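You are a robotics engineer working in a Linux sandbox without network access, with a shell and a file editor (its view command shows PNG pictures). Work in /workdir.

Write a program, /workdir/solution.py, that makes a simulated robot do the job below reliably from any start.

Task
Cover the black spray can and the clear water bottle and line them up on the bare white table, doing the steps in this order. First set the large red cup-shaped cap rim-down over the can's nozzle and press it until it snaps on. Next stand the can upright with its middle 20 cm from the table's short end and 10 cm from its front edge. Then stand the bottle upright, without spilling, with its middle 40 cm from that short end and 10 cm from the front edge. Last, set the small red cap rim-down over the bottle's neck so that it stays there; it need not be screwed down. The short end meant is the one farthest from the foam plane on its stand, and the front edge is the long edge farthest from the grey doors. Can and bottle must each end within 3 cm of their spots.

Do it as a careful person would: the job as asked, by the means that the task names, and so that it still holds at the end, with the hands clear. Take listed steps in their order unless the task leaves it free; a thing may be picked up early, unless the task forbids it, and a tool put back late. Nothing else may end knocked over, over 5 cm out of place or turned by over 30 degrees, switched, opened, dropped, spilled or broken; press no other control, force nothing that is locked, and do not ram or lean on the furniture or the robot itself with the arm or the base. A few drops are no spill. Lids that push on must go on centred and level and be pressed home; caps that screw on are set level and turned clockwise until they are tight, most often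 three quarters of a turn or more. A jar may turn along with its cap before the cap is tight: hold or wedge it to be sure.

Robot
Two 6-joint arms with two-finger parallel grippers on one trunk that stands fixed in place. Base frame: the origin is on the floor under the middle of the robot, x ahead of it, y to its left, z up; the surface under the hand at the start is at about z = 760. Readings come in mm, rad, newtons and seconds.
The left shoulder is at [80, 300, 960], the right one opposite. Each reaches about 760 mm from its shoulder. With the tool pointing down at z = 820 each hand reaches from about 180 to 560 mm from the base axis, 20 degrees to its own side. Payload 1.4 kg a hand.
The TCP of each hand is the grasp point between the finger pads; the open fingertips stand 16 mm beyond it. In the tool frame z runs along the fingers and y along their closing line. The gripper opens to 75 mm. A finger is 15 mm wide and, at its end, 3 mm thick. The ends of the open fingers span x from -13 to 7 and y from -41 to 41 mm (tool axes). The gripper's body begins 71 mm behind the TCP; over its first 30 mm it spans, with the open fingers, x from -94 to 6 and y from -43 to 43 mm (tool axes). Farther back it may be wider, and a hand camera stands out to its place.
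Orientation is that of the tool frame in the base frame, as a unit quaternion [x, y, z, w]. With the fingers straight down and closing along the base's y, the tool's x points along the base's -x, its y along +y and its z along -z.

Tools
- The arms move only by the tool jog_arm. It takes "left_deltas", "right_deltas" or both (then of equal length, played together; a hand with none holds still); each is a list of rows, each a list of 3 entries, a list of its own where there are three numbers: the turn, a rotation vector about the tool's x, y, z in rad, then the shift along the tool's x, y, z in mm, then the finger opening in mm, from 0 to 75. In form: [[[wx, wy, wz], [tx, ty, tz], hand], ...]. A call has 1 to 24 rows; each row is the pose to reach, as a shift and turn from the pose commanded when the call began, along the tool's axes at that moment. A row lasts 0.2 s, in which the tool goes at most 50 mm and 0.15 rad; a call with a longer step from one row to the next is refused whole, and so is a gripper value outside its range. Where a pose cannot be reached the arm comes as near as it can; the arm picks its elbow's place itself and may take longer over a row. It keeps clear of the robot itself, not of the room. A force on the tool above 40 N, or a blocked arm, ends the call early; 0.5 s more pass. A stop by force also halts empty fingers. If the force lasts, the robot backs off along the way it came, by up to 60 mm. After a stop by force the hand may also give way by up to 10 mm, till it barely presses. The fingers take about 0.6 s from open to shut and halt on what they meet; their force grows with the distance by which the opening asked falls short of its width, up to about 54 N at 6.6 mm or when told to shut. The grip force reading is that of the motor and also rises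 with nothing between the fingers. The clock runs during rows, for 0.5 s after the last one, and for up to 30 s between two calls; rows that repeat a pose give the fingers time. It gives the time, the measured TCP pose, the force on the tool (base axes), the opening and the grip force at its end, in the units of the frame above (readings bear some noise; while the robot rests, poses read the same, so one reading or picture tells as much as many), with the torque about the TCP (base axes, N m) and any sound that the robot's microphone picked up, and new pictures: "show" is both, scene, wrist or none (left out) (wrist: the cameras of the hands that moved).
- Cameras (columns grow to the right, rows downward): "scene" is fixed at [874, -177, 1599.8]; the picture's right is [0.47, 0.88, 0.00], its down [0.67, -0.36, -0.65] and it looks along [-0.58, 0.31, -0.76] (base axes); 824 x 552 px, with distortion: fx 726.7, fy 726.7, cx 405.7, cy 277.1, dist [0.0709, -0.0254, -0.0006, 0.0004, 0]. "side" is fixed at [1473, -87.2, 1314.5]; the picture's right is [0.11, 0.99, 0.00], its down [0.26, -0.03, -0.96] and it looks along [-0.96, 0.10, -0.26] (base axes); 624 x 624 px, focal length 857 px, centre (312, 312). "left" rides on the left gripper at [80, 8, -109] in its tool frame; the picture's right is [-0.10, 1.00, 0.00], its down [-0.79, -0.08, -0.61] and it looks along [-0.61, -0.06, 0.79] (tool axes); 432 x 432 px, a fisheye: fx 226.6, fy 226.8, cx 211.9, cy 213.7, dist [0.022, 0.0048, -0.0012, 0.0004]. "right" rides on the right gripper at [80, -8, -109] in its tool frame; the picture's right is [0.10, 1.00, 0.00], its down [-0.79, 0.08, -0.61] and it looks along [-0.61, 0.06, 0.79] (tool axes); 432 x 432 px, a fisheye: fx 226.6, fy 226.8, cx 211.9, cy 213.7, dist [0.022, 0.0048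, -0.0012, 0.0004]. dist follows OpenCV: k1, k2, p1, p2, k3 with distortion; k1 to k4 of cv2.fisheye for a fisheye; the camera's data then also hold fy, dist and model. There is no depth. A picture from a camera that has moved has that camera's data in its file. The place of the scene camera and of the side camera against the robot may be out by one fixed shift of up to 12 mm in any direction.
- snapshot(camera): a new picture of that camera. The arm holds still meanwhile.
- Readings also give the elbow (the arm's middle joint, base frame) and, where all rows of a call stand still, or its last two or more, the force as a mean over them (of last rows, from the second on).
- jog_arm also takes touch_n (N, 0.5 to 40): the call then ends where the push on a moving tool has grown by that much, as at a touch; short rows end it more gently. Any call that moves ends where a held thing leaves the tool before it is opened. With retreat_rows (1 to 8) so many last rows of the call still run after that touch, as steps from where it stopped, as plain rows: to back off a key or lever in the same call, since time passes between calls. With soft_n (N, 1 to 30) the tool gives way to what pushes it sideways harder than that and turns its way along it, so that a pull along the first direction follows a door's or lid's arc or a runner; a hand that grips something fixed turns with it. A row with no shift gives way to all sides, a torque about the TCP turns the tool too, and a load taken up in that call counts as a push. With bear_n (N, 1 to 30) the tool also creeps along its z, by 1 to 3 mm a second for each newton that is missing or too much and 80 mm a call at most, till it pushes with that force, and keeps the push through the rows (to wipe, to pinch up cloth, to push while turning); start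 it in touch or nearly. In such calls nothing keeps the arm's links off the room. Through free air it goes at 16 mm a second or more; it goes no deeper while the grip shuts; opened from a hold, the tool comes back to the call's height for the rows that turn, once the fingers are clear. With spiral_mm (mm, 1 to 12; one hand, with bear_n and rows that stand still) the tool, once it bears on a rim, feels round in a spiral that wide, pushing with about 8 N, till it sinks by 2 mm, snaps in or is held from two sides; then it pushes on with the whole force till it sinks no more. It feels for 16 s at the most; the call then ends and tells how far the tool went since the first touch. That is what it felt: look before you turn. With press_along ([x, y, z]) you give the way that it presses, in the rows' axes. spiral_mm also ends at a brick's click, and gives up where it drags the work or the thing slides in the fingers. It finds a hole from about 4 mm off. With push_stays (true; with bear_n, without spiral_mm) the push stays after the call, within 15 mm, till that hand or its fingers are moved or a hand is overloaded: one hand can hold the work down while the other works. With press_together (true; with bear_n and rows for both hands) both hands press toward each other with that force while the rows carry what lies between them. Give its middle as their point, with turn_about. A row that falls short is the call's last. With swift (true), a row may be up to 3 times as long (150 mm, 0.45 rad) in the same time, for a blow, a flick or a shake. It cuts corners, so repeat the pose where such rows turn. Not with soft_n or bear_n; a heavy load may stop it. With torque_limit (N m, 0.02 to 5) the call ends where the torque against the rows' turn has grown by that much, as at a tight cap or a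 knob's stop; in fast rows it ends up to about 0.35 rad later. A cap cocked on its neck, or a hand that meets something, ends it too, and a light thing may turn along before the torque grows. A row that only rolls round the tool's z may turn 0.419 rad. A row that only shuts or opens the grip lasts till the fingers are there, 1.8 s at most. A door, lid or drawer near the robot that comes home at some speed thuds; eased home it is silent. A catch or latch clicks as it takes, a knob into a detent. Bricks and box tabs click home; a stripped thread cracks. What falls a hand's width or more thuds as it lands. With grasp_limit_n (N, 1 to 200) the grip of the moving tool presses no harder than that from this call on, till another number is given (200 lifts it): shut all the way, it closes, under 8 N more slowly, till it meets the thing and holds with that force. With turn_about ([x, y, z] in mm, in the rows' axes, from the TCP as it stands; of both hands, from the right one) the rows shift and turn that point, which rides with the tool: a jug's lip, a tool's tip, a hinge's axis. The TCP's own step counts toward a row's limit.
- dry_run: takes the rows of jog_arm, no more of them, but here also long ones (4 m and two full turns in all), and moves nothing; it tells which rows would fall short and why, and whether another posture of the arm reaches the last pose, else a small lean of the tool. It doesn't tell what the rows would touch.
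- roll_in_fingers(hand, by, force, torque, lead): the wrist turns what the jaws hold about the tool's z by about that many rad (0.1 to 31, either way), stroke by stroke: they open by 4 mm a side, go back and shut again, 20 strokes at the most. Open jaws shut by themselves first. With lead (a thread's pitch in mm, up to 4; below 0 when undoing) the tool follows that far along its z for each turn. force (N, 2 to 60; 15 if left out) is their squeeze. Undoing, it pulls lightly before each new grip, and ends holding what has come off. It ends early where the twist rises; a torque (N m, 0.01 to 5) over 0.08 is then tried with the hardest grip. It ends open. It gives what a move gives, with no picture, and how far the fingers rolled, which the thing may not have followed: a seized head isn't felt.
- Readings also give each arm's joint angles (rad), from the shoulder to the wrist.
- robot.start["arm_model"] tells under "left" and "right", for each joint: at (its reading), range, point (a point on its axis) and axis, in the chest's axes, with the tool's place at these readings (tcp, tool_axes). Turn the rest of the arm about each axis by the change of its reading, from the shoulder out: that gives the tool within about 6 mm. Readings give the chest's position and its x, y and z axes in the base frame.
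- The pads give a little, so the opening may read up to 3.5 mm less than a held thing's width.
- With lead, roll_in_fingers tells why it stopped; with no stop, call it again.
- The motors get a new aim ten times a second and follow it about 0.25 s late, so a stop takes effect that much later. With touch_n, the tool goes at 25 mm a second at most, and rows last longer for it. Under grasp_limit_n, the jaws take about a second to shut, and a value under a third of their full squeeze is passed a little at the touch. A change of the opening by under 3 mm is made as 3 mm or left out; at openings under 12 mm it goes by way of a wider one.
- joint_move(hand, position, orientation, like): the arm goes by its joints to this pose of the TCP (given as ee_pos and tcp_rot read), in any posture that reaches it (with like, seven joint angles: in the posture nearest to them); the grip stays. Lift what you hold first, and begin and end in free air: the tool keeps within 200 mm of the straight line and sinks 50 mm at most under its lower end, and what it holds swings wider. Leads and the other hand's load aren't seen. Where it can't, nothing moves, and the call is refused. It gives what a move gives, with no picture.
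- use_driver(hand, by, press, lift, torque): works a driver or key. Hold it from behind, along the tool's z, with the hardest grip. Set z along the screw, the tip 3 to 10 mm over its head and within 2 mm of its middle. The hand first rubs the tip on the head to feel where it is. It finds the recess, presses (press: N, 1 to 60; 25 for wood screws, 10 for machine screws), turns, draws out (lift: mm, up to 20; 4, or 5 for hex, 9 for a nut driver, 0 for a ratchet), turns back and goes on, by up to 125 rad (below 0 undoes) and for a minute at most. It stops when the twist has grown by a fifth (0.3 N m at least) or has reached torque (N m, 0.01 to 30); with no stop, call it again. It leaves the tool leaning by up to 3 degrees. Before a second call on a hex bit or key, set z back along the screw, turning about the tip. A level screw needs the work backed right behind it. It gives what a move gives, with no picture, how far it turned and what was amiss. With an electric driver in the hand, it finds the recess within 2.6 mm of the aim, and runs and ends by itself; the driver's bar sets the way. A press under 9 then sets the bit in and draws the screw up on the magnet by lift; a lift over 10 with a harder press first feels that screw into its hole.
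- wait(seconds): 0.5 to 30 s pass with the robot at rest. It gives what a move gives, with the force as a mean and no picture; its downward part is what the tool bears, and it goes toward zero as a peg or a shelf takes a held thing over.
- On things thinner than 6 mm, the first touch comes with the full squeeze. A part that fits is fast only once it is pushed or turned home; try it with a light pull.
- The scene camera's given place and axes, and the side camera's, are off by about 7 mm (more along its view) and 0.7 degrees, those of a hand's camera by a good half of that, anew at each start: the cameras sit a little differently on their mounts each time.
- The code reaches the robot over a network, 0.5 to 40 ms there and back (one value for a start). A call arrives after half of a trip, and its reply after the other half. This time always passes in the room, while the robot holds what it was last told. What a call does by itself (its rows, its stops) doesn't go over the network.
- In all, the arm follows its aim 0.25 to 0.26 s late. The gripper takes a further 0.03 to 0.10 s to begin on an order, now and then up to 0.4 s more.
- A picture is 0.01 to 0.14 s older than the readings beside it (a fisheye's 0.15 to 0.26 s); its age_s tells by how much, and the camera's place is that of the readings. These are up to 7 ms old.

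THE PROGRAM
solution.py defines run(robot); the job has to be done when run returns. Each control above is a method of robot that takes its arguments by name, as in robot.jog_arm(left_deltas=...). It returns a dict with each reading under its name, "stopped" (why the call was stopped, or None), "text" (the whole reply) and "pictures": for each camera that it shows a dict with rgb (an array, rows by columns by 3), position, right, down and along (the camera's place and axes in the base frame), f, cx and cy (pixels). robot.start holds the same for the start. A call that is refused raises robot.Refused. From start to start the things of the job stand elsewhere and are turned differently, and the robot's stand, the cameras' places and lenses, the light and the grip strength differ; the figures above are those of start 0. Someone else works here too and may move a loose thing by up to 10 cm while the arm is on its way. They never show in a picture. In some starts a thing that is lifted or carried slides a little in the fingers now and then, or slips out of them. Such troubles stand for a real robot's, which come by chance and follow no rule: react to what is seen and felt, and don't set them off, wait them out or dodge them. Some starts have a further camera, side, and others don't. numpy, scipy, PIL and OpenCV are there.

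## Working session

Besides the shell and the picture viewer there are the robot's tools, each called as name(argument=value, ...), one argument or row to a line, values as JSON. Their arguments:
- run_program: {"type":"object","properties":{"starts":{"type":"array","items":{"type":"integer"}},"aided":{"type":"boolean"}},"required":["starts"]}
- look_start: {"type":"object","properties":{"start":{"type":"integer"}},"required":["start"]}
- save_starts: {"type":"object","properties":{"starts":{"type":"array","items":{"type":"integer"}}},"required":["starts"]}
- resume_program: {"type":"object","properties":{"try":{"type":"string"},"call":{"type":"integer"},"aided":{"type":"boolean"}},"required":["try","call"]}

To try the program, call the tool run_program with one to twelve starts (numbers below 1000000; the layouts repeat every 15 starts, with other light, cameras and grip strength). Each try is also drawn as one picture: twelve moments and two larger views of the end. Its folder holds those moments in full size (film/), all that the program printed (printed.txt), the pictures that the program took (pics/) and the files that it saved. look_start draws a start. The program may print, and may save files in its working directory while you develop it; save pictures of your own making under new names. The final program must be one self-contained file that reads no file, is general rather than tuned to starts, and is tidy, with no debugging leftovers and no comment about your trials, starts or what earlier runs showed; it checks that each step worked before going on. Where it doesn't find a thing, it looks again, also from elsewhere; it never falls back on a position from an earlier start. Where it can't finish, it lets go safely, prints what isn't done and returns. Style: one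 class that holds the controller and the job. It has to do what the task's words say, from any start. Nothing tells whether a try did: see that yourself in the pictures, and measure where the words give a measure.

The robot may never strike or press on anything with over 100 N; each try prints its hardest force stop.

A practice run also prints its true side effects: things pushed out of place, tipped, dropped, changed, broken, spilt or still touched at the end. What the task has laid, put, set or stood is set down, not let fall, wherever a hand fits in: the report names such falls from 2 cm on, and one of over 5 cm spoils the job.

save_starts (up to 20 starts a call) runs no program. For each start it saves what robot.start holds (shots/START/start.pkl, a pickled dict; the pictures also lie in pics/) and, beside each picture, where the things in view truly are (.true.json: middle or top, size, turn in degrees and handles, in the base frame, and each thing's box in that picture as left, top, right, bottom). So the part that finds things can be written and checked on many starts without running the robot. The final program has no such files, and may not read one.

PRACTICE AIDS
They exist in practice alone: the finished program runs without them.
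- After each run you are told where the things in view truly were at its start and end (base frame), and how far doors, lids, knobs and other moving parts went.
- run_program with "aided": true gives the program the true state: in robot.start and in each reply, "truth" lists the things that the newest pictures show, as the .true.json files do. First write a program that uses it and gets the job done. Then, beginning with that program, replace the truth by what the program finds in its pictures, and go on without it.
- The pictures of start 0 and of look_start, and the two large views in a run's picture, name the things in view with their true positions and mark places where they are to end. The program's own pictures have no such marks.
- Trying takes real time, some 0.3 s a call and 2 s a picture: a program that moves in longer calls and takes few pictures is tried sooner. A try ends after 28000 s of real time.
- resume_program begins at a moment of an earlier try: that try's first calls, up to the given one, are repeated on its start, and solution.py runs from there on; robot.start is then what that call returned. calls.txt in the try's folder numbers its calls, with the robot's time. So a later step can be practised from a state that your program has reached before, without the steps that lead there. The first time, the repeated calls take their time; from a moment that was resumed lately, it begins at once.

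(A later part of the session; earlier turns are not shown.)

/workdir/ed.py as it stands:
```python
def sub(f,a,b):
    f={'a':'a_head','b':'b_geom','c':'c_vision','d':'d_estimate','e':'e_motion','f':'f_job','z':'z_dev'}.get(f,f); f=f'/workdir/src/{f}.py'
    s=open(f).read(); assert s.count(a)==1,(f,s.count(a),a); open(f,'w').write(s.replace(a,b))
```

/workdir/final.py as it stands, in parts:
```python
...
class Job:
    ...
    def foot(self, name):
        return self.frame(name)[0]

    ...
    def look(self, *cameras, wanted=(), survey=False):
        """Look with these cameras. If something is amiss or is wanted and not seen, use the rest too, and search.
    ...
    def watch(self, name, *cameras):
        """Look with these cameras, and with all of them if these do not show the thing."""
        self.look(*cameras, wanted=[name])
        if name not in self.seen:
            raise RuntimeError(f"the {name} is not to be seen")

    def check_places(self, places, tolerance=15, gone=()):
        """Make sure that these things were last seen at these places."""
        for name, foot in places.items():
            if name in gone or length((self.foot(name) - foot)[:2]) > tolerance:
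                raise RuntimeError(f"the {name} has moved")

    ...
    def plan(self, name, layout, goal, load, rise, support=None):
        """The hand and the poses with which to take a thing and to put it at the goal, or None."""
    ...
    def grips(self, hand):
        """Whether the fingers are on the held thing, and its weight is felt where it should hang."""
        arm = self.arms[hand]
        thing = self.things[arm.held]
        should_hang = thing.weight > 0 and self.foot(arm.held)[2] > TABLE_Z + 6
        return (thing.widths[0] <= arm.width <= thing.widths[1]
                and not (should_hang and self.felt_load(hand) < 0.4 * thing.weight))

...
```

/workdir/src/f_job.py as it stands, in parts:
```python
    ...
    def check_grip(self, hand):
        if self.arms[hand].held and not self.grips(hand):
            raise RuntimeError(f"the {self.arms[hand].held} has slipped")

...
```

```bash
cd /workdir; cat src/b_geom.py src/c_vision.py; cat build.sh; cat src/z_dev.py | head -80
```

```text
# ---------------------------------------------------------------------------------------- geometry

def other_hand(hand):
    return HANDS[1 - HANDS.index(hand)]


def length(v):
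    return np.linalg.norm(v, axis=-1)


def unit(v):
    return v / (length(v)[..., None] + 1e-12)


def rotation(vector):
    return cv2.Rodrigues(np.asarray(vector, float))[0]


def rotation_vector(matrix):
    return Rotation.from_matrix(matrix).as_rotvec()


def spin(axis, angle):
    """Rotation matrices about the x, y or z axis (0, 1, 2)."""
    i, j = (axis + 1) % 3, (axis + 2) % 3
    matrix = np.zeros(np.shape(angle) + (3, 3))
    matrix[..., axis, axis] = 1
    matrix[..., i, i] = matrix[..., j, j] = np.cos(angle)
    matrix[..., j, i] = np.sin(angle)
    matrix[..., i, j] = -np.sin(angle)
    return matrix


def tool_axes(pose):
    """A pose is (x, y, z, heading, bank, pitch); at pitch 0 the fingers point straight down."""
    return spin(2, pose[..., 3]) @ spin(0, pose[..., 4]) @ spin(1, -pose[..., 5]) @ TOOL_DOWN


def as_pose(position, axes):
    heading, bank, pitch = Rotation.from_matrix(axes @ TOOL_DOWN).as_euler("ZXY")
    return np.r_[position, heading, bank, -pitch]


def backed_off(pose, distance):
    """The pose drawn back along the fingers."""
    moved = np.array(pose, float)
    moved[..., :3] -= distance * tool_axes(moved)[..., 2]
    return moved


def raised(pose, height):
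    return pose + np.array([0, 0, height, 0, 0, 0])


def pose_distance(a, b):
    return np.maximum(length((a - b)[..., :3]), 300 * length((a - b)[..., 3:]))


def strides(start, end, longest):
    return np.linspace(start, end, int(pose_distance(start, end) / longest) + 2)[1:]


def pose_sigma(mm, degrees):
    return np.r_[np.broadcast_to(mm, 3), np.full(3, degrees * DEG)]


def shifted_jacobian(jacobian, lever):
    """The Jacobian (shift, turn) of a frame that rides at this lever on another."""
    return np.vstack([jacobian[:3] + np.cross(jacobian[3:].T, lever).T, jacobian[3:]])


def arm_geometry(model, chest):
    """The measures of an arm from the robot's model of it, whose third joint never turns."""
    joints = [0, 1, 3, 4, 5, 6]
    at, limits, points, axes = (np.array(model[key], float)[joints] for key in ("at", "range", "point", "axis"))
    cross = points[5] + axes[5] * ((points[4] - points[5]) @ axes[5])
    links = np.diff([*points[1:4], cross], axis=0)
    return Bag(base=np.r_[points[0, :2], points[1, 2]] + chest, shoulder=length((points[1] - points[0])[:2]),
               lengths=length(links), bend=at[1] + at[2] - np.arctan2(length(links[1, :2]), links[1, 2]),
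               tool=np.array(model["tool_axes"]) @ (model["tcp"] - cross), limits=limits)


def forward(arm, q):
    """The TCP's position and axes, and a point and the axis of each joint."""
    turn = spin(2, -q[..., 0])
    out, side = turn[..., 0], turn[..., 1]
    lean = np.cumsum(q[..., 1:4], -1) - [0, arm.bend, 0]
    links = arm.lengths[:, None] * (np.sin(lean)[..., None] * out[..., None, :] + np.cos(lean)[..., None] * UP)
    none = np.zeros_like(out)[..., None, :]
    points = arm.base + np.cumsum(np.concatenate([none, arm.shoulder * out[..., None, :], links, none], -2), -2)
    wrist = turn @ spin(1, lean[..., 2] - np.pi)
    axes = wrist @ spin(0, q[..., 4] - np.pi / 2) @ spin(2, q[..., 5]) @ TOOL_DOWN
    joint_axes = np.stack([-turn[..., 2], side, side, side, wrist[..., 0], -axes[..., 2]], -2)
    return points[..., 5, :] + axes @ arm.tool, axes, points, joint_axes


def inverse(arm, position, axes):
    """Joint angles with the elbow up. Beyond its reach the arm comes out straight."""
    cross = position - axes @ arm.tool - arm.base
    azimuth = np.arctan2(cross[..., 1], cross[..., 0])
    m = spin(2, -azimuth) @ axes @ TOOL_DOWN
    lean = np.arctan2(m[..., 0, 2], m[..., 2, 2]) + np.pi
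    upper, fore, wrist = arm.lengths
    out = length(cross[..., :2]) - arm.shoulder - wrist * np.sin(lean)
    up = cross[..., 2] - wrist * np.cos(lean)
    elbow = np.arccos(np.clip((out ** 2 + up ** 2 - upper ** 2 - fore ** 2) / (2 * upper * fore), -1, 1))
    shoulder = np.arctan2(out, up) - np.arctan2(fore * np.sin(elbow), upper + fore * np.cos(elbow))
    return np.stack([-azimuth, shoulder, elbow + arm.bend, lean - shoulder - elbow - arm.bend,
                     np.arccos(np.clip(m[..., 1, 2], -1, 1)), np.arctan2(m[..., 1, 0], m[..., 1, 1])], -1)


def joint_room(arm, q):
    """How far the nearest joint is from its limit; a straight elbow counts as one."""
    room = np.minimum(q - arm.limits[:, 0], arm.limits[:, 1] - q).min(-1)
    return np.minimum(room, (q[..., 2] - arm.bend - 0.1) / 4)


def levers(arm, q):
    """The torque at each joint (N m) for one newton upward at the TCP."""
    position, _, points, joint_axes = forward(arm, q)
    return np.cross(joint_axes, position[..., None, :] - points)[..., 2] / 1000


def weight_torques(arm, q, load):
    """The torque at each joint from the arm's own weight and from its load."""
    position, axes, points, joint_axes = forward(arm, q)
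    weights = [(13.7, points[..., 1:3, :].mean(-2), 2), (9.8, points[..., 2:4, :].mean(-2), 3),
               (8.3, points[..., 4, :], 4), (6.4, position + axes @ [-30, 0, -100], 6),
               (np.asarray(load)[..., None], position, 6)]
    return -sum(weight * np.cross(joint_axes, place[..., None, :] - points)[..., 2] * (np.arange(6) < borne_by)
                for weight, place, borne_by in weights) / 1000


def compliance(arm, q):
    """How far the TCP gives way (mm) for each newton of vertical force."""
    return length(forward(arm, q + levers(arm, q) / STIFFNESS)[0] - forward(arm, q)[0])


def arm_spheres(arm, q, opening):
    """Centres and radii of spheres round the fingers, the hand and the links, in this order."""
    position, axes, points, _ = forward(arm, q)
    finger = FINGER_SPHERES + [0, opening / 2, 0, 0]
    hand = np.vstack([finger, finger * [1, -1, 1, 1], HAND_SPHERES])
    centres = position[..., None, :] + hand[:, :3] @ np.swapaxes(axes, -1, -2)
    fore, upper = np.linspace(0, 1, 5)[:, None], np.linspace(0, 1, 5)[:-1, None]
    links = [points[..., 3:4, :] * (1 - fore) + points[..., 2:3, :] * fore,
             points[..., 1:2, :] * (1 - upper) + points[..., 2:3, :] * upper]
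    return np.concatenate([centres, *links], -2), np.r_[hand[:, 3], np.full(9, 45.0)]


def hand_solids(opening):
    """The fingers and the gripper's body as convex solids (rows of plane equations), in tool axes."""
    finger = FINGER_CORNERS + [0, opening / 2, 0]
    body = np.array(list(product((-94, 2), (-60, 60), (-110, -56))), float)
    return [ConvexHull(corners).equations for corners in (finger, finger * [1, -1, 1], body)]


def behind_solid(eye, points, planes, margin):
    """Which points a convex solid hides from the eye."""
    start = planes[:, :3] @ eye + planes[:, 3] - margin
    slope = (points - eye) @ planes[:, :3].T
    crossing = -start / np.where(np.abs(slope) < 1e-9, 1e-9, slope)
    enters = np.where(slope < 0, crossing, 0).max(1)
    return enters < np.where(slope >= 0, crossing, 1).min(1).clip(max=1)


def behind_spheres(eye, points, centres, radii):
    """Which points some spheres hide from the eye."""
    rays = points - eye
    along = np.clip((centres - eye) @ rays.T / (rays ** 2).sum(1), 0, 1)
    return (length(eye + along[..., None] * rays - centres[:, None]) < radii[:, None]).any(0)


def behind_cylinder(eye, points, foot, radius, top):
    """Which points an upright cylinder hides from the eye."""
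    rays = points - eye
    run = length(rays[:, :2]) + 1e-9
    nearest = rays[:, :2] @ (foot - eye)[:2] / run ** 2
    miss = length(eye[:2] + nearest[:, None] * rays[:, :2] - foot[:2])
    half = np.sqrt(np.maximum(radius ** 2 - miss ** 2, 0)) / run
    ends = np.clip([nearest - half, nearest + half], 0, 1)
    heights = eye[2] + ends * rays[:, 2] - foot[2]
    return (ends[1] > ends[0]) & (heights.min(0) < top) & (heights.max(0) > 0)


# ------------------------------------------------------------------------------------------ pictures

def make_view(name, picture):
    """A white-balanced picture as colour layers (for edges) and masks (for searching), with its lens."""
    rgb = picture["rgb"].astype(np.float32)
    light = rgb.mean(2)
    grey = rgb.max(2) - rgb.min(2) < 0.35 * light + 1
    white_level = np.percentile(light[grey], 85)
    grey &= (rgb.max(2) < 250) | (light <= light[grey].min())
    white = np.median(rgb[grey & (light >= np.percentile(light[grey], 60))], axis=0) + 1e-3
    r, g, b = np.moveaxis(rgb * (white.mean() / white), 2, 0)
    light = (r + g + b) / 3
    layers = dict(red=r - 1.6 * g + 0.6 * b, teal=(g + b) / 2 - r, dark=-light, light=light)
    masks = dict(red=np.clip(layers["red"] / (0.4 * light + 10), 0, 1),
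                 teal=np.clip(layers["teal"] / (0.35 * light + 10), 0, 1),
                 dark=-1.5 * np.log(light + 8), light=np.clip(3 * light / white_level, 1, 2.4))
    return Bag(name=name, layers=layers, masks=masks, white=white_level, size=np.array(light.shape[::-1]),
               focal=np.array([picture["f"], picture.get("fy", picture["f"])]),
               centre=np.array([picture["cx"], picture["cy"]]), dist=picture.get("dist"),
               fisheye=picture.get("model") == "fisheye")


def camera_axes(picture):
    return Rotation.from_matrix(np.array([picture["right"], picture["down"], picture["along"]]).T).as_matrix()


def project(view, points):
    """Pixels, and which of them lie in the picture."""
    x, y, z = np.moveaxis((points - view.position) @ view.axes, -1, 0)
    k = view.dist
    if view.fisheye:
        radius = np.hypot(x, y) + 1e-9
        angle = np.arctan2(radius, z)
        scale = angle * np.polyval([*k[::-1], 1], angle ** 2) / radius
        a, b, valid = x * scale, y * scale, angle < 1.03
    else:
        a, b = x / np.maximum(z, 1), y / np.maximum(z, 1)
        r2 = a * a + b * b
        valid = (z > 1) & (r2 < 1.2)
        if k is not None:
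            gain = np.polyval([k[4], k[1], k[0], 1], r2)
            a, b = (a * gain + 2 * k[2] * a * b + k[3] * (r2 + 2 * a * a),
                    b * gain + 2 * k[3] * a * b + k[2] * (r2 + 2 * b * b))
    pixels = np.stack([a, b], -1) * view.focal + view.centre
    return pixels, valid & (pixels > 4).all(-1) & (pixels < view.size - 5).all(-1)


def sample(image, pixels):
    places = pixels.reshape(-1, pixels.shape[-2], 2).astype(np.float32)
    values = cv2.remap(image, places, None, cv2.INTER_LINEAR, borderMode=cv2.BORDER_REPLICATE)
    return values.reshape(pixels.shape[:-1])


def round_outline(parts, eye, focal):
    """Pieces (points, outward normals, colour) of a round thing's outline as seen from the eye, in its own axes."""
    toward = unit(eye * [1, 1, 0])
    across, distance = np.cross(UP, toward), max(length(eye[:2]), 1)
    pieces = []
    for kind, colour, radius, a, b in parts:
        limb = np.arccos(min(radius / distance, 0.98))
        scale = focal / length(eye - a * UP)
        if kind == "side":
            count = int(np.clip((b - a) * scale * distance / length(eye - a * UP) / 2.5, 1, 20))
            heights = a + (b - a) * (np.arange(count) + 0.5) / count
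            for sign in (1, -1):
                normal = np.cos(limb) * toward + sign * np.sin(limb) * across
                pieces.append((radius * normal + heights[:, None] * UP, np.tile(normal, (count, 1)), colour))
            continue
        sign = 1 if kind in ("top", "upper") else -1
        is_end = kind in ("top", "bottom")
        middle, half = (np.pi, np.pi - limb) if is_end and sign * (eye[2] - a) > 0 else (0, limb)
        count = int(np.clip(2 * half * radius * scale / 3, 5, 40))
        if not is_end:
            half *= 0.88 - 0.25 * unit(eye - a * UP)[2] ** 2  # a band of colour thins out towards the limbs
        angles = middle + half * ((np.arange(count) + 0.5) * 2 / count - 1)
        radial = np.cos(angles)[:, None] * toward + np.sin(angles)[:, None] * across
        points = (radius - b) * radial + (a - sign * b) * UP
        normals = unit(np.cross(points - eye, np.cross(UP, radial)))
        normals *= np.where(normals[:, 2:] * sign > 0, 1, -1)
        pieces.append((points + b * normals, normals, colour))
    return pieces


def line_outline(start, end, count, outward, eye):
    points = start + (end - start) * ((np.arange(count) + 0.5) / count)[:, None]
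    normals = unit(np.cross(points - eye, end - start))
    return points, normals * np.where(normals @ outward > 0, 1, -1)[:, None]


def edge_outline(edge, eye):
    start, end = (np.array([-EDGE_ROUNDING, sign * edge.half_length, -EDGE_ROUNDING]) for sign in (-1, 1))
    points, normals = line_outline(start, end, edge.half_length // 6, np.array([1, 0, 0]), eye)
    return [(points + EDGE_ROUNDING * normals, normals, "light")]


def finger_outline(opening, eye):
    pieces = []
    for side, (index, line) in product((1, -1), enumerate(FINGER_LINES + [0, opening / 2, 0])):
        outward = np.array([0, side if index else -side, 0])
        pieces.append((*line_outline(*line * [1, side, 1], 7, outward, eye), "dark"))
    return pieces


def best_overlay(view, model, spread):
    """Slide an outline over the picture as far as its uncertainty allows: (score, change of pose)."""
    root = np.linalg.cholesky(spread + 1e-10 * np.eye(6))
    motion = model.motion @ root
    across = np.einsum("ni,nij->nj", model.normals, motion)
    _, strengths, directions = np.linalg.svd(across / np.sqrt(len(across)), full_matrices=False)
    steps = [np.linspace(-3, 3, 2 * min(int(2.5 * strength), 25) + 1) * (strength >= 0.4) for strength in strengths[:2]]
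    trials = np.array(list(product(*steps))) @ directions[:2]
    pixels = model.pixels + np.einsum("nij,tj->tni", motion, trials)
    scores = np.zeros(len(trials))
    for colour in set(model.colours):
        mine = model.colours == colour
        inside, outside = (sample(view.masks[colour], pixels[:, mine] + step * model.normals[mine])
                           for step in (-1.8, 1.8))
        scores += np.clip(inside - outside, 0, 0.6).sum(1) / 0.6 / len(across)
    best = np.argmax(scores - 0.01 * (trials ** 2).sum(1))
    return scores[best], root @ trials[best]


def find_edges(view, model, reach):
    """For each point of an outline: how many pixels out its edge lies, and whether there is one."""
    steps = np.arange(-reach - 3, reach + 3.01, 0.5)
    places = steps[6:-6]
    offsets, found = np.zeros(len(model.pixels)), np.zeros(len(model.pixels), bool)
    for colour in set(model.colours):
        mine = model.colours == colour
        normals = model.normals[mine, None]
        line = model.pixels[mine, None] + steps[:, None] * normals
        along = normals[..., ::-1] * [1, -1]
        value, light = (np.mean([sample(view.layers[layer], line + k * along) for k in (-1, 0, 1)], 0)
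                        for layer in (colour, "light"))
        drop = (value[:, :-4] + value[:, 1:-3] - value[:, 3:-1] - value[:, 4:])[:, 4:-4] / 2
        rows = np.arange(len(drop))
        peak = np.argmax(drop * (1 - 0.3 * (places / reach) ** 2), 1)
        for _ in range(2):
            peak = np.clip(peak, 1, len(places) - 2)
            peak = peak + np.argmax([drop[rows, peak + k] for k in (-1, 0, 1)], 0) - 1
        inner = (peak > 0) & (peak < len(places) - 1)
        peak = np.clip(peak, 1, len(places) - 2)
        before, top, after = (drop[rows, peak + k] for k in (-1, 0, 1))
        between = np.clip((before - after) / np.minimum(before - 2 * top + after, -1e-6), -1, 1)
        offsets[mine] = places[peak] + 0.25 * between + RED_BLUR * (colour == "red")
        inside, outside = value[rows, peak + 3], value[rows, peak + 10]
        light_in, light_out = light[rows, peak + 3], light[rows, peak + 10]
        sharp = {"red": (inside > 0.2 * light_in + 4) & (outside < 0.55 * inside),
                 "teal": (inside > 0.15 * light_in + 4) & (outside < 0.7 * inside),
                 "dark": light_in < 0.72 * light_out,
                 "light": (light_out < 0.8 * light_in) & (light_in > 0.5 * view.white)}[colour]
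        found[mine] = sharp & inner & (top > 4)
    return offsets, found
cd /workdir; cat src/[a-f]_*.py > final.py; cp final.py solution.py
[ "$1" = dev ] && cat src/z_dev.py $2 >> solution.py
python -m py_compile solution.py


import pickle, time, traceback
np.set_printoptions(precision=1, suppress=True, linewidth=200)
class Spy:
    def __init__(s, robot):
        s.r = robot; s.start = robot.start; s.Refused = robot.Refused; s.n = 0; s.log = [('start', {}, robot.start)]; s.T = {}; s.t = 0; s.note(robot.start); s.npic=0
    def note(s, r):
        s.t = r.get('t', s.t)
        for t in r.get('truth') or []:
            n = {'spray can': 'can', 'water bottle': 'bottle'}.get(t['name'], t['name'])
            if n == 'lid': n = 'big cap' if t['size'][0] > 50 else 'small cap'
            s.T[n] = dict(t, n=s.n)
    def __getattr__(s, name):
        def call(**k):
            if s.n > LIMIT: raise KeyboardInterrupt
            s.n += 1; r = getattr(s.r, name)(**k); s.log.append((name, k, r)); s.note(r); s.npic+=len(r.get('pictures') or {})
            if r.get('heard') or r.get('stopped'): dbg('HEARD/STOP', r.get('heard'), r.get('stopped'))
            return r
        return call
LIMIT = 420; LOG = []; SPY = []; SNAPS = []
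def dbg(*a):
    LOG.append(f'{SPY[0].n:3d} {SPY[0].t:5.0f} ' + ' '.join(f'{x:.2f}' if isinstance(x, float) else str(x) for x in a))
def wrap(name, after=None, before=None):
    f = getattr(Job, name)
    def g(self, *a, **k):
        if before: before(self, *a, **k)
        r = f(self, *a, **k)
        if after: after(self, r, *a, **k)
        return r
    setattr(Job, name, g)
def P(p): return np.r_[p[:3], p[3:] / DEG].round()
def studied(j, r, pictures, survey=False):
    o = []
    for n in j.things:
        if n not in j.located: o.append(n + ' NONE'); continue
        p, R, _ = j.frame(n); T = SPY[0].T.get(n); s = n[:3] + ('' if n in j.seen else '?')
        if j.frames[n].parent or p[2] > 770: s += f'<z{p[2]-760:.1f} t{np.degrees(np.arccos(min(R[2,2],1))):.1f}>'
        if T and T['n'] > SPY[0].n - 5:
            e = p + R[:, 2] * (THINGS[n].body[-1][1] / 2) - T['centre']
            if length(e) > 1.8 or j.frames[n].parent: s += str(e)
            if T['tilt']: s += f"T{T['tilt']}"
        o.append(s)
    dbg('  look', '+'.join(p[:2] for p in pictures), *o)
    SNAPS.append((SPY[0].n, list(pictures), pickle.dumps({k: v for k, v in vars(j).items() if k not in ('robot', 'views')})))
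wrap('study', studied)
wrap('pick', lambda j, r, p: dbg('picked w', j.arms[p.hand].width, 'miss', j.foot(p.hand) - j.arms[p.hand].pose[:3]),
     lambda j, p: dbg('PICK', p.name, p.hand, P(p.pick), '->', P(p.put), 'cost', float(p.cost)))
wrap('settle', lambda j, r, h, p, tol, *a, **k: dbg('  settle', P(p), 'miss', float(length(j.foot(h) - p[:3])), 'load', j.arms[h].load) if length(j.foot(h) - p[:3]) > tol or j.arms[h].load else None)
wrap('release', None, lambda j, h, z: dbg('RELEASE', j.arms[h].held, j.foot(j.arms[h].held), 'felt', float(j.felt_load(h))))
wrap('find', lambda j, r, n, v: dbg('  find', n, r, j.foot(n)))
wrap('place_observer', lambda j, r, h, *a: dbg('observer', P(j.arms[h].pose)))
wrap('centre_over_neck', lambda j, r, h: dbg('  centred', float(j.neck_offset(h).miss), float(j.neck_offset(h).height)))
wrap('lower_by_shoulder', lambda j, r, h, z: dbg('  lowered', z, float(j.neck_offset(h).miss), float(j.neck_offset(h).height)), lambda j, h, z: dbg('  lowering', z, float(j.neck_offset(h).miss), float(j.neck_offset(h).height)))
wrap('glide', lambda j, r, h, p, load=None, speed=0: dbg('  press', j.arms[h].load, 'off', j.foot(h) - p[:3]) if j.arms[h].load < -.5 else None)
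_print = print
def print(*a):
    dbg('>>', *a); _print(*a)
def run(robot):
    spy = Spy(robot); SPY.append(spy); t = time.process_time()
    try: (globals().get('experiment') or Job.run)(Job(spy))
    except Exception: print(traceback.format_exc()[-900:])
    except KeyboardInterrupt: print('LIMIT')
    dbg('cpu', time.process_time() - t, 'pics', spy.npic)
    open('log.txt', 'w').write('\n'.join(LOG) + '\n'); pickle.dump((spy.log, SNAPS), open('log.pkl', 'wb'))
```

```bash
cd /workdir; cp final.py keep_025.py; python - <<'E'
from ed import sub
sub('f','''        self.watch(plan.name, hand, "scene")
        self.check_places({support: plan.goal})
''','''        self.check_grip(hand)
        self.check_places({plan.name: self.foot(plan.name), support: plan.goal},
                          gone=self.look(hand, "scene", wanted=[plan.name]))
''')
E
grep -n -A12 "def bring_over" src/f_job.py; cat exp_ns.py
```

```text
147:    def bring_over(self, plan, support, height):
148-        """Take a cap and hold it over the thing that it goes on, its rim at this height."""
149-        hand = plan.hand
150-        self.pick(plan)
151-        self.glide(hand, raised(self.arms[hand].pose, LIFT), speed=60)
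152-        self.check_grip(hand)
153-        self.check_places({plan.name: self.foot(plan.name), support: plan.goal},
154-                          gone=self.look(hand, "scene", wanted=[plan.name]))
155-        self.travel(hand, self.upright_pose(hand, self.foot(support) + height * UP, plan.put[3]))
156-        self.watch(support, hand)
157-        self.check_places({support: plan.goal})
158-
159-    def cap_can(self, plan):

_run = run
def run(robot):
    global LIMIT; LIMIT = 700
    robot.start['pictures'].pop('side', None)
    _run(robot)
```

```bash
cd /workdir; python - <<'E'
from ed import sub
sub('f','''        self.check_grip(hand)
        self.check_places({plan.name: self.foot(plan.name), support: plan.goal},
                          gone=self.look(hand, "scene", wanted=[plan.name]))
''','''        if plan.name in self.look(hand, "scene", wanted=[plan.name]) or not self.grips(hand):
            raise RuntimeError(f"the {plan.name} has slipped")
        self.check_places({support: plan.goal})
''')
E
sh build.sh dev exp_ns.py; diff keep_025.py final.py
```

```text
1266c1266,1267
<         self.watch(plan.name, hand, "scene")
---
>         if plan.name in self.look(hand, "scene", wanted=[plan.name]) or not self.grips(hand):
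>             raise RuntimeError(f"the {plan.name} has slipped")
```

run_program(
  starts=[71037,800109,71052,71053],
)

```text
start 71037: the program ran to its end; ended at 271 s after 291 calls; force stops 0; side effects: none; picture: runs/026_start71037/film.png
truly, at the start (base frame, mm): spray can middle [365.0, 189.0, 849.0], turned 115.0 degrees; work table top [825.0, -563.0, 760.0], turned -90.0 degrees; water bottle middle [552.0, -12.0, 881.0], turned -68.0 degrees; lid middle [420.0, -137.0, 771.0], turned -90.0 degrees; lid middle [460.0, 253.0, 786.0], turned -90.0 degrees; glue spreader middle [560.0, -147.0, 762.0], turned -94.0 degrees; tablet leg middle [636.0, -539.0, 806.0], turned to -0.1 degrees (shut -45.0, open 0.0); tablet middle [636.0, -578.0, 826.0], turned 0.0 degrees
truly, at the end (base frame, mm): spray can middle [360.0, 151.0, 849.0], turned 108.0 degrees; work table top [825.0, -563.0, 760.0], turned -90.0 degrees; water bottle middle [357.0, -50.0, 881.0], turned -58.0 degrees; lid middle [357.0, -50.0, 998.0], turned -72.0 degrees; lid middle [360.0, 151.0, 933.0], turned -109.0 degrees; glue spreader middle [560.0, -147.0, 762.0], turned -94.0 degrees
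truly, parts that move: tablet leg turns from -45 (shut) to 0 (open) degrees: -0.1 at the start, -0.1 to -0.1 on the way, -0.1 at the end; tablet wake button slides from 0 (shut) to 2 (open) mm: -0 at the start, -0 to -0 on the way, -0 at the end
Done.

start 800109: the program ran to its end; ended at 248 s after 268 calls; force stops 0; side effects: none; picture: runs/026_start800109/film.png
truly, at the start (base frame, mm): spray can middle [440.0, -88.0, 849.0], turned 2.0 degrees; water bottle middle [572.0, -221.0, 881.0], turned -44.0 degrees; lid middle [420.0, -312.0, 771.0], turned -90.0 degrees; glue spreader middle [560.0, -322.0, 762.0], turned -94.0 degrees; lid middle [460.0, 78.0, 786.0], turned -90.0 degrees; tablet leg middle [636.0, -589.0, 806.0], turned to -0.1 degrees (shut -45.0, open 0.0); tablet middle [636.0, -628.0, 826.0], turned 0.0 degrees
truly, at the end (base frame, mm): spray can middle [359.0, 99.0, 849.0], turned 26.0 degrees; work table top [825.0, -613.0, 760.0], turned -90.0 degrees; water bottle middle [362.0, -99.0, 881.0], turned -18.0 degrees; lid middle [362.0, -99.0, 998.0], turned -53.0 degrees; lid middle [359.0, 99.0, 933.0], turned -80.0 degrees; glue spreader middle [560.0, -322.0, 762.0], turned -94.0 degrees
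truly, parts that move: tablet leg turns from -45 (shut) to 0 (open) degrees: -0.1 at the start, -0.1 to -0.1 on the way, -0.1 at the end; tablet wake button slides from 0 (shut) to 2 (open) mm: -0 at the start, -0 to -0 on the way, -0 at the end
Done.

start 71052: the program ran to its end; ended at 249 s after 271 calls; force stops 0; side effects: none; picture: runs/026_start71052/film.png
truly, at the start (base frame, mm): spray can middle [365.0, 189.0, 849.0], turned 115.0 degrees; work table top [825.0, -563.0, 760.0], turned -90.0 degrees; water bottle middle [552.0, -12.0, 881.0], turned -68.0 degrees; lid middle [420.0, -137.0, 771.0], turned -90.0 degrees; lid middle [460.0, 253.0, 786.0], turned -90.0 degrees; glue spreader middle [560.0, -147.0, 762.0], turned -94.0 degrees; tablet leg middle [636.0, -539.0, 806.0], turned to -0.1 degrees (shut -45.0, open 0.0); tablet middle [636.0, -578.0, 826.0], turned 0.0 degrees
truly, at the end (base frame, mm): spray can middle [360.0, 150.0, 849.0], turned 108.0 degrees; work table top [825.0, -563.0, 760.0], turned -90.0 degrees; water bottle middle [359.0, -52.0, 881.0], turned -59.0 degrees; lid middle [359.0, -52.0, 998.0], turned -74.0 degrees; lid middle [360.0, 150.0, 933.0], turned -106.0 degrees; glue spreader middle [560.0, -147.0, 762.0], turned -94.0 degrees
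truly, parts that move: tablet leg turns from -45 (shut) to 0 (open) degrees: -0.1 at the start, -0.1 to -0.1 on the way, -0.1 at the end; tablet wake button slides from 0 (shut) to 2 (open) mm: -0 at the start, -0 to -0 on the way, -0 at the end
Done.

start 71053: the program ran to its end; ended at 240 s after 262 calls; force stops 0; side effects: none; picture: runs/026_start71053/film.png
truly, at the start (base frame, mm): spray can middle [450.0, -113.0, 849.0], turned -177.0 degrees; water bottle middle [596.0, -126.0, 881.0], turned -116.0 degrees; lid middle [470.0, -365.0, 771.0], turned -90.0 degrees; glue spreader middle [610.0, -375.0, 762.0], turned -94.0 degrees; lid middle [510.0, 25.0, 786.0], turned -90.0 degrees; tablet leg middle [686.0, -539.0, 806.0], turned to -0.1 degrees (shut -45.0, open 0.0); tablet middle [686.0, -578.0, 826.0], turned 0.0 degrees
truly, at the end (base frame, mm): spray can middle [410.0, 152.0, 849.0], turned -153.0 degrees; work table top [875.0, -563.0, 760.0], turned -90.0 degrees; water bottle middle [407.0, -54.0, 881.0], turned -98.0 degrees; lid middle [407.0, -54.0, 998.0], turned -45.0 degrees; lid middle [410.0, 152.0, 933.0], turned -62.0 degrees
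truly, parts that move: tablet leg turns from -45 (shut) to 0 (open) degrees: -0.1 at the start, -0.1 to -0.1 on the way, -0.1 at the end
Done.
```

```bash
cd /workdir; sh build.sh; cp final.py keep_026.py; cmp final.py solution.py && wc -l solution.py; grep -nE "pickle|open\(|dbg|import " solution.py; awk 'length>120' solution.py | wc -l; python -m pyflakes solution.py 2>/dev/null
```

```text
1480 solution.py
9:from itertools import product
10:from types import SimpleNamespace as Bag
12:import cv2
13:import numpy as np
14:from scipy.sparse.csgraph import dijkstra
15:from scipy.spatial import ConvexHull
16:from scipy.spatial.transform import Rotation
0
```

run_program(
  starts=[903012,417013,258014,630000,540001,150002,870003,330004,765005,195006,480007,960008],
)

```text
start 903012: the program ran to its end; ended at 277 s after 295 calls; force stops 0; side effects: none; picture: runs/027_start903012/film.png
truly, at the start (base frame, mm): spray can middle [365.0, 189.0, 849.0], turned 115.0 degrees; water bottle middle [552.0, -12.0, 881.0], turned -68.0 degrees; lid middle [420.0, -137.0, 771.0], turned -90.0 degrees; lid middle [460.0, 253.0, 786.0], turned -90.0 degrees; glue spreader middle [560.0, -147.0, 762.0], turned -94.0 degrees; tablet leg middle [636.0, -539.0, 806.0], turned to -0.1 degrees (shut -45.0, open 0.0); tablet middle [636.0, -578.0, 826.0], turned 0.0 degrees
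truly, at the end (base frame, mm): spray can middle [357.0, 150.0, 849.0], turned 108.0 degrees; work table top [825.0, -563.0, 760.0], turned -90.0 degrees; water bottle middle [359.0, -54.0, 881.0], turned -59.0 degrees; lid middle [359.0, -54.0, 998.0], turned -77.0 degrees; lid middle [357.0, 150.0, 933.0], turned -109.0 degrees; glue spreader middle [560.0, -147.0, 762.0], turned -94.0 degrees
truly, parts that move: tablet leg turns from -45 (shut) to 0 (open) degrees: -0.1 at the start, -0.1 to -0.1 on the way, -0.1 at the end; tablet wake button slides from 0 (shut) to 2 (open) mm: -0 at the start, -0 to -0 on the way, -0 at the end
Done.

start 417013: the program ran to its end; ended at 248 s after 269 calls; force stops 0; side effects: none; picture: runs/027_start417013/film.png
truly, at the start (base frame, mm): spray can middle [450.0, -113.0, 849.0], turned -177.0 degrees; water bottle middle [596.0, -126.0, 881.0], turned -116.0 degrees; lid middle [470.0, -365.0, 771.0], turned -90.0 degrees; glue spreader middle [610.0, -375.0, 762.0], turned -94.0 degrees; lid middle [510.0, 25.0, 786.0], turned -90.0 degrees; tablet leg middle [686.0, -539.0, 806.0], turned to -0.1 degrees (shut -45.0, open 0.0); tablet middle [686.0, -578.0, 826.0], turned 0.0 degrees
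truly, at the end (base frame, mm): spray can middle [409.0, 151.0, 849.0], turned -153.0 degrees; work table top [875.0, -563.0, 760.0], turned -90.0 degrees; water bottle middle [409.0, -50.0, 881.0], turned -98.0 degrees; lid middle [409.0, -50.0, 998.0], turned -44.0 degrees; lid middle [409.0, 151.0, 933.0], turned -61.0 degrees
truly, parts that move: tablet leg turns from -45 (shut) to 0 (open) degrees: -0.1 at the start, -0.1 to -0.1 on the way, -0.1 at the end
Done.

start 258014: the program ran to its end; ended at 275 s after 299 calls; force stops 0; side effects: none; picture: runs/027_start258014/film.png
truly, at the start (base frame, mm): spray can middle [455.0, -46.0, 849.0], turned 7.0 degrees; work table top [875.0, -613.0, 760.0], turned -90.0 degrees; water bottle middle [462.0, -224.0, 881.0], turned 93.0 degrees; lid middle [382.0, -240.0, 771.0], turned -90.0 degrees; lid middle [422.0, 150.0, 786.0], turned -90.0 degrees; glue spreader middle [522.0, -250.0, 762.0], turned -94.0 degrees
truly, at the end (base frame, mm): spray can middle [409.0, 103.0, 849.0], turned 18.0 degrees; work table top [875.0, -613.0, 760.0], turned -90.0 degrees; water bottle middle [410.0, -100.0, 881.0], turned 111.0 degrees; lid middle [410.0, -100.0, 998.0], turned -71.0 degrees; lid middle [409.0, 103.0, 933.0], turned -98.0 degrees; glue spreader middle [522.0, -250.0, 762.0], turned -94.0 degrees
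truly, parts that move: tablet wake button slides from 0 (shut) to 2 (open) mm: -0 at the start, -0 to -0 on the way, -0 at the end
Done.

start 630000: the program ran to its end; ended at 297 s after 318 calls; force stops 0; side effects: none; picture: runs/027_start630000/film.png
truly, at the start (base frame, mm): spray can middle [506.0, 103.0, 849.0], turned 165.0 degrees; work table top [825.0, -513.0, 760.0], turned -90.0 degrees; water bottle middle [610.0, 18.0, 881.0], turned 0.0 degrees; lid middle [420.0, -61.0, 771.0], turned -90.0 degrees; lid middle [460.0, 329.0, 786.0], turned -90.0 degrees; glue spreader middle [560.0, -71.0, 762.0], turned -94.0 degrees; tablet leg middle [636.0, -489.0, 806.0], turned to -0.1 degrees (shut -45.0, open 0.0); tablet middle [636.0, -528.0, 826.0], turned 0.0 degrees
truly, at the end (base frame, mm): spray can middle [359.0, 202.0, 849.0], turned 170.0 degrees; work table top [825.0, -513.0, 760.0], turned -90.0 degrees; water bottle middle [358.0, 3.0, 881.0], turned -18.0 degrees; lid middle [358.0, 3.0, 998.0], turned -79.0 degrees; lid middle [359.0, 202.0, 933.0], turned -119.0 degrees; glue spreader middle [560.0, -71.0, 762.0], turned -94.0 degrees
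truly, parts that move: tablet leg turns from -45 (shut) to 0 (open) degrees: -0.1 at the start, -0.1 to -0.1 on the way, -0.1 at the end; tablet wake button slides from 0 (shut) to 2 (open) mm: -0 at the start, -0 to -0 on the way, -0 at the end
Done.

start 540001: the program ran to its end; ended at 282 s after 288 calls; force stops 0; side effects: none; picture: runs/027_start540001/film.png
truly, at the start (base frame, mm): spray can middle [518.0, -170.0, 849.0], turned 10.0 degrees; water bottle middle [658.0, -241.0, 881.0], turned -101.0 degrees; lid middle [470.0, -368.0, 771.0], turned -90.0 degrees; glue spreader middle [610.0, -378.0, 762.0], turned -94.0 degrees; lid middle [510.0, 22.0, 786.0], turned -90.0 degrees; tablet leg middle [686.0, -539.0, 806.0], turned to -0.1 degrees (shut -45.0, open 0.0); tablet middle [686.0, -578.0, 826.0], turned 0.0 degrees
truly, at the end (base frame, mm): spray can middle [411.0, 150.0, 849.0], turned 46.0 degrees; work table top [875.0, -563.0, 760.0], turned -90.0 degrees; water bottle middle [407.0, -51.0, 881.0], turned -70.0 degrees; lid middle [407.0, -51.0, 998.0], turned -44.0 degrees; lid middle [411.0, 150.0, 933.0], turned -72.0 degrees
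truly, parts that move: tablet leg turns from -45 (shut) to 0 (open) degrees: -0.1 at the start, -0.1 to -0.1 on the way, -0.1 at the end; tablet wake button slides from 0 (shut) to 2 (open) mm: -0 at the start, -0 to -0 on the way, -0 at the end
Done.

start 150002: the program ran to its end; ended at 240 s after 269 calls; force stops 0; side effects: none; picture: runs/027_start150002/film.png
truly, at the start (base frame, mm): spray can middle [558.0, 204.0, 849.0], turned 106.0 degrees; work table top [925.0, -563.0, 760.0], turned -90.0 degrees; water bottle middle [405.0, -93.0, 881.0], turned -138.0 degrees; lid middle [383.0, -190.0, 771.0], turned -90.0 degrees; lid middle [423.0, 200.0, 786.0], turned -90.0 degrees; glue spreader middle [523.0, -200.0, 762.0], turned -94.0 degrees; tablet leg middle [736.0, -539.0, 806.0], turned to -0.1 degrees (shut -45.0, open 0.0); tablet middle [736.0, -578.0, 826.0], turned 0.0 degrees
truly, at the end (base frame, mm): spray can middle [458.0, 152.0, 849.0], turned 97.0 degrees; work table top [925.0, -563.0, 760.0], turned -90.0 degrees; water bottle middle [462.0, -52.0, 881.0], turned -138.0 degrees; lid middle [462.0, -52.0, 998.0], turned -92.0 degrees; lid middle [458.0, 152.0, 933.0], turned -101.0 degrees; glue spreader middle [523.0, -200.0, 762.0], turned -94.0 degrees
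truly, parts that move: tablet leg turns from -45 (shut) to 0 (open) degrees: -0.1 at the start, -0.1 to -0.1 on the way, -0.1 at the end
Done.

start 870003: the program ran to its end; ended at 271 s after 293 calls; force stops 0; side effects: none; picture: runs/027_start870003/film.png
truly, at the start (base frame, mm): spray can middle [556.0, 62.0, 849.0], turned 106.0 degrees; work table top [725.0, -613.0, 760.0], turned -90.0 degrees; water bottle middle [615.0, -159.0, 881.0], turned 52.0 degrees; lid middle [397.0, -240.0, 771.0], turned -90.0 degrees; lid middle [437.0, 150.0, 786.0], turned -90.0 degrees; glue spreader middle [537.0, -250.0, 762.0], turned -94.0 degrees; tablet leg middle [536.0, -589.0, 806.0], turned to -0.1 degrees (shut -45.0, open 0.0); tablet wake button middle [439.0, -634.0, 830.0], slid to -0.0 (shut 0.0, open 2.0); tablet middle [536.0, -628.0, 826.0], turned 0.0 degrees
truly, at the end (base frame, mm): spray can middle [259.0, 104.0, 849.0], turned 57.0 degrees; work table top [725.0, -613.0, 760.0], turned -90.0 degrees; water bottle middle [257.0, -101.0, 881.0], turned 99.0 degrees; lid middle [257.0, -101.0, 998.0], turned -69.0 degrees; lid middle [259.0, 104.0, 933.0], turned -113.0 degrees; glue spreader middle [537.0, -250.0, 762.0], turned -94.0 degrees
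truly, parts that move: tablet leg turns from -45 (shut) to 0 (open) degrees: -0.1 at the start, -0.1 to -0.1 on the way, -0.1 at the end; tablet wake button slides from 0 (shut) to 2 (open) mm: -0 at the start, -0 to -0 on the way, -0 at the end
Done.

start 330004: the program ran to its end; ended at 287 s after 303 calls; force stops 0; side effects: none; picture: runs/027_start330004/film.png
truly, at the start (base frame, mm): spray can middle [650.0, 66.0, 849.0], turned -85.0 degrees; work table top [825.0, -563.0, 760.0], turned -90.0 degrees; water bottle middle [710.0, -66.0, 881.0], turned 129.0 degrees; lid middle [596.0, -190.0, 771.0], turned -90.0 degrees; lid middle [636.0, 200.0, 786.0], turned -90.0 degrees; tablet wake button middle [539.0, -584.0, 830.0], slid to -0.0 (shut 0.0, open 2.0); tablet leg middle [636.0, -539.0, 806.0], turned to -0.1 degrees (shut -45.0, open 0.0); tablet middle [636.0, -578.0, 826.0], turned 0.0 degrees; glue spreader middle [736.0, -200.0, 762.0], turned -94.0 degrees
truly, at the end (base frame, mm): spray can middle [358.0, 152.0, 849.0], turned -105.0 degrees; work table top [825.0, -563.0, 760.0], turned -90.0 degrees; water bottle middle [352.0, -55.0, 881.0], turned 164.0 degrees; lid middle [352.0, -55.0, 998.0], turned -61.0 degrees; lid middle [358.0, 152.0, 933.0], turned -106.0 degrees
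truly, parts that move: tablet wake button slides from 0 (shut) to 2 (open) mm: -0 at the start, -0 to -0 on the way, -0 at the end; tablet leg turns from -45 (shut) to 0 (open) degrees: -0.1 at the start, -0.1 to -0.1 on the way, -0.1 at the end
Done.

start 765005: the program ran to its end; ended at 323 s after 330 calls; force stops 0; side effects: none; picture: runs/027_start765005/film.png
truly, at the start (base frame, mm): spray can middle [670.0, 121.0, 849.0], turned -137.0 degrees; work table top [825.0, -513.0, 760.0], turned -90.0 degrees; water bottle middle [693.0, 5.0, 881.0], turned 93.0 degrees; lid middle [549.0, -140.0, 771.0], turned -90.0 degrees; lid middle [589.0, 250.0, 786.0], turned -90.0 degrees; tablet leg middle [636.0, -489.0, 806.0], turned to -0.1 degrees (shut -45.0, open 0.0); tablet middle [636.0, -528.0, 826.0], turned 0.0 degrees; glue spreader middle [689.0, -150.0, 762.0], turned -94.0 degrees
truly, at the end (base frame, mm): spray can middle [360.0, 201.0, 849.0], turned -166.0 degrees; work table top [825.0, -513.0, 760.0], turned -90.0 degrees; water bottle middle [358.0, -4.0, 881.0], turned 98.0 degrees; lid middle [358.0, -4.0, 998.0], turned -63.0 degrees; lid middle [360.0, 201.0, 933.0], turned -102.0 degrees
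truly, parts that move: tablet leg turns from -45 (shut) to 0 (open) degrees: -0.1 at the start, -0.1 to -0.1 on the way, -0.1 at the end; tablet wake button slides from 0 (shut) to 2 (open) mm: -0 at the start, -0 to -0 on the way, -0 at the end
Done.

start 195006: the program ran to its end; ended at 264 s after 292 calls; force stops 0; side effects: none; picture: runs/027_start195006/film.png
truly, at the start (base frame, mm): spray can middle [356.0, 67.0, 849.0], turned -164.0 degrees; work table top [875.0, -613.0, 760.0], turned -90.0 degrees; water bottle middle [611.0, -111.0, 881.0], turned -36.0 degrees; lid middle [416.0, -240.0, 771.0], turned -90.0 degrees; lid middle [456.0, 150.0, 786.0], turned -90.0 degrees; glue spreader middle [556.0, -250.0, 762.0], turned -94.0 degrees; tablet leg middle [686.0, -589.0, 806.0], turned to -0.1 degrees (shut -45.0, open 0.0); tablet middle [686.0, -628.0, 826.0], turned 0.0 degrees
truly, at the end (base frame, mm): spray can middle [411.0, 101.0, 849.0], turned -154.0 degrees; work table top [875.0, -613.0, 760.0], turned -90.0 degrees; water bottle middle [409.0, -99.0, 881.0], turned -23.0 degrees; lid middle [408.0, -99.0, 998.0], turned -70.0 degrees; lid middle [411.0, 101.0, 933.0], turned -113.0 degrees; glue spreader middle [556.0, -250.0, 762.0], turned -94.0 degrees
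truly, parts that move: tablet leg turns from -45 (shut) to 0 (open) degrees: -0.1 at the start, -0.1 to -0.1 on the way, -0.1 at the end; tablet wake button slides from 0 (shut) to 2 (open) mm: -0 at the start, -0 to -0 on the way, -0 at the end
Starting this step again: right arm: stopped in row 6 (right hand): the held thing left the tool; the commanded pose is now the measured one
Done.

start 480007: the program ran to its end; ended at 257 s after 283 calls; force stops 0; side effects: none; picture: runs/027_start480007/film.png
truly, at the start (base frame, mm): spray can middle [630.0, 148.0, 849.0], turned -40.0 degrees; work table top [825.0, -613.0, 760.0], turned -90.0 degrees; water bottle middle [439.0, -111.0, 881.0], turned -79.0 degrees; lid middle [420.0, -202.0, 771.0], turned -90.0 degrees; lid middle [460.0, 188.0, 786.0], turned -90.0 degrees; glue spreader middle [560.0, -212.0, 762.0], turned -94.0 degrees; tablet leg middle [636.0, -589.0, 806.0], turned to -0.1 degrees (shut -45.0, open 0.0); tablet middle [636.0, -628.0, 826.0], turned 0.0 degrees
truly, at the end (base frame, mm): spray can middle [359.0, 104.0, 849.0], turned -74.0 degrees; work table top [825.0, -613.0, 760.0], turned -90.0 degrees; water bottle middle [362.0, -98.0, 881.0], turned -72.0 degrees; lid middle [362.0, -98.0, 998.0], turned -87.0 degrees; lid middle [359.0, 104.0, 933.0], turned -109.0 degrees; glue spreader middle [560.0, -212.0, 762.0], turned -94.0 degrees
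truly, parts that move: tablet leg turns from -45 (shut) to 0 (open) degrees: -0.1 at the start, -0.1 to -0.1 on the way, -0.1 at the end; tablet wake button slides from 0 (shut) to 2 (open) mm: -0 at the start, -0 to -0 on the way, -0 at the end
Done.

start 960008: the program ran to its end; ended at 370 s after 391 calls; force stops 0; side effects: none; picture: runs/027_start960008/film.png
truly, at the start (base frame, mm): spray can middle [661.0, 142.0, 849.0], turned 138.0 degrees; work table top [875.0, -613.0, 760.0], turned -90.0 degrees; water bottle middle [683.0, -59.0, 881.0], turned -13.0 degrees; lid middle [470.0, -183.0, 771.0], turned -90.0 degrees; lid middle [510.0, 207.0, 786.0], turned -90.0 degrees; glue spreader middle [610.0, -193.0, 762.0], turned -94.0 degrees; tablet leg middle [686.0, -589.0, 806.0], turned to -0.1 degrees (shut -45.0, open 0.0); tablet middle [686.0, -628.0, 826.0], turned 0.0 degrees
truly, at the end (base frame, mm): spray can middle [409.0, 102.0, 849.0], turned 123.0 degrees; work table top [875.0, -613.0, 760.0], turned -90.0 degrees; water bottle middle [409.0, -101.0, 881.0], turned -5.0 degrees; lid middle [409.0, -101.0, 998.0], turned -75.0 degrees; lid middle [409.0, 102.0, 933.0], turned -109.0 degrees; glue spreader middle [610.0, -193.0, 762.0], turned -94.0 degrees
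truly, parts that move: tablet leg turns from -45 (shut) to 0 (open) degrees: -0.1 at the start, -0.1 to -0.1 on the way, -0.1 at the end
Starting this step again: right arm: stopped in row 7 (right hand): the held thing left the tool; the commanded pose is now the measured one
Done.
```

View /workdir/runs/027_start960008/film.png

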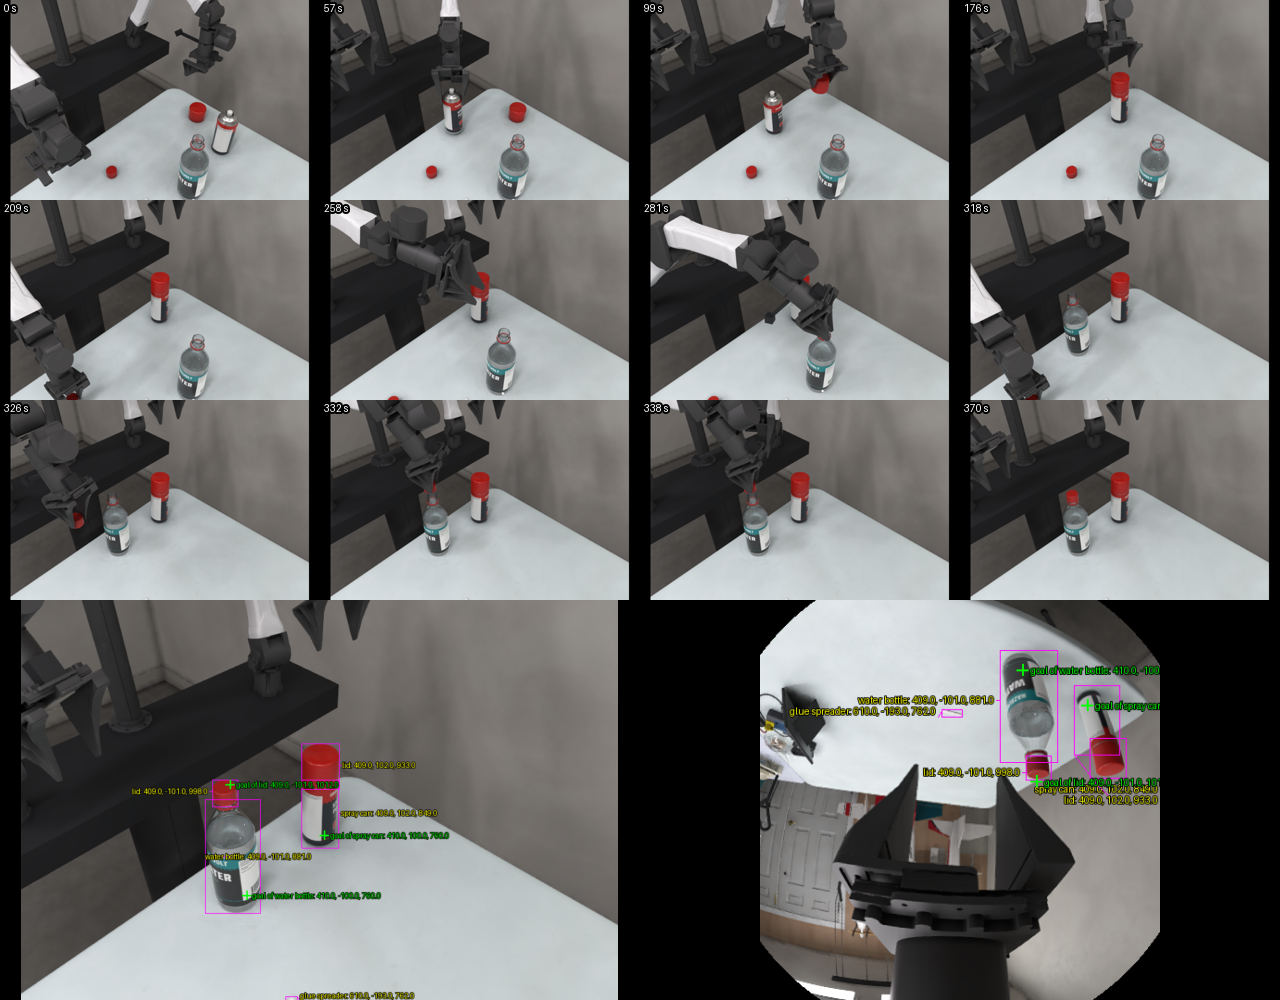

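```bash
cd /workdir; for s in 960008 195006; do echo == $s; cat runs/027_start$s/printed.txt; grep -n -B3 -A3 -i "left the tool\|thud" runs/027_start$s/calls.txt | cut -c1-200 | head -20; done; head -5 runs/027_start960008/calls.txt | cut -c1-250
```

```text
== 960008
Starting this step again: right arm: stopped in row 7 (right hand): the held thing left the tool; the commanded pose is now the measured one
Done.
== 195006
Starting this step again: right arm: stopped in row 6 (right hand): the held thing left the tool; the commanded pose is now the measured one
Done.
1 3.6 s joint_move
2 4.3 s joint_move
3 7.0 s jog_arm
4 9.8 s jog_arm
5 9.8 s snapshot
```

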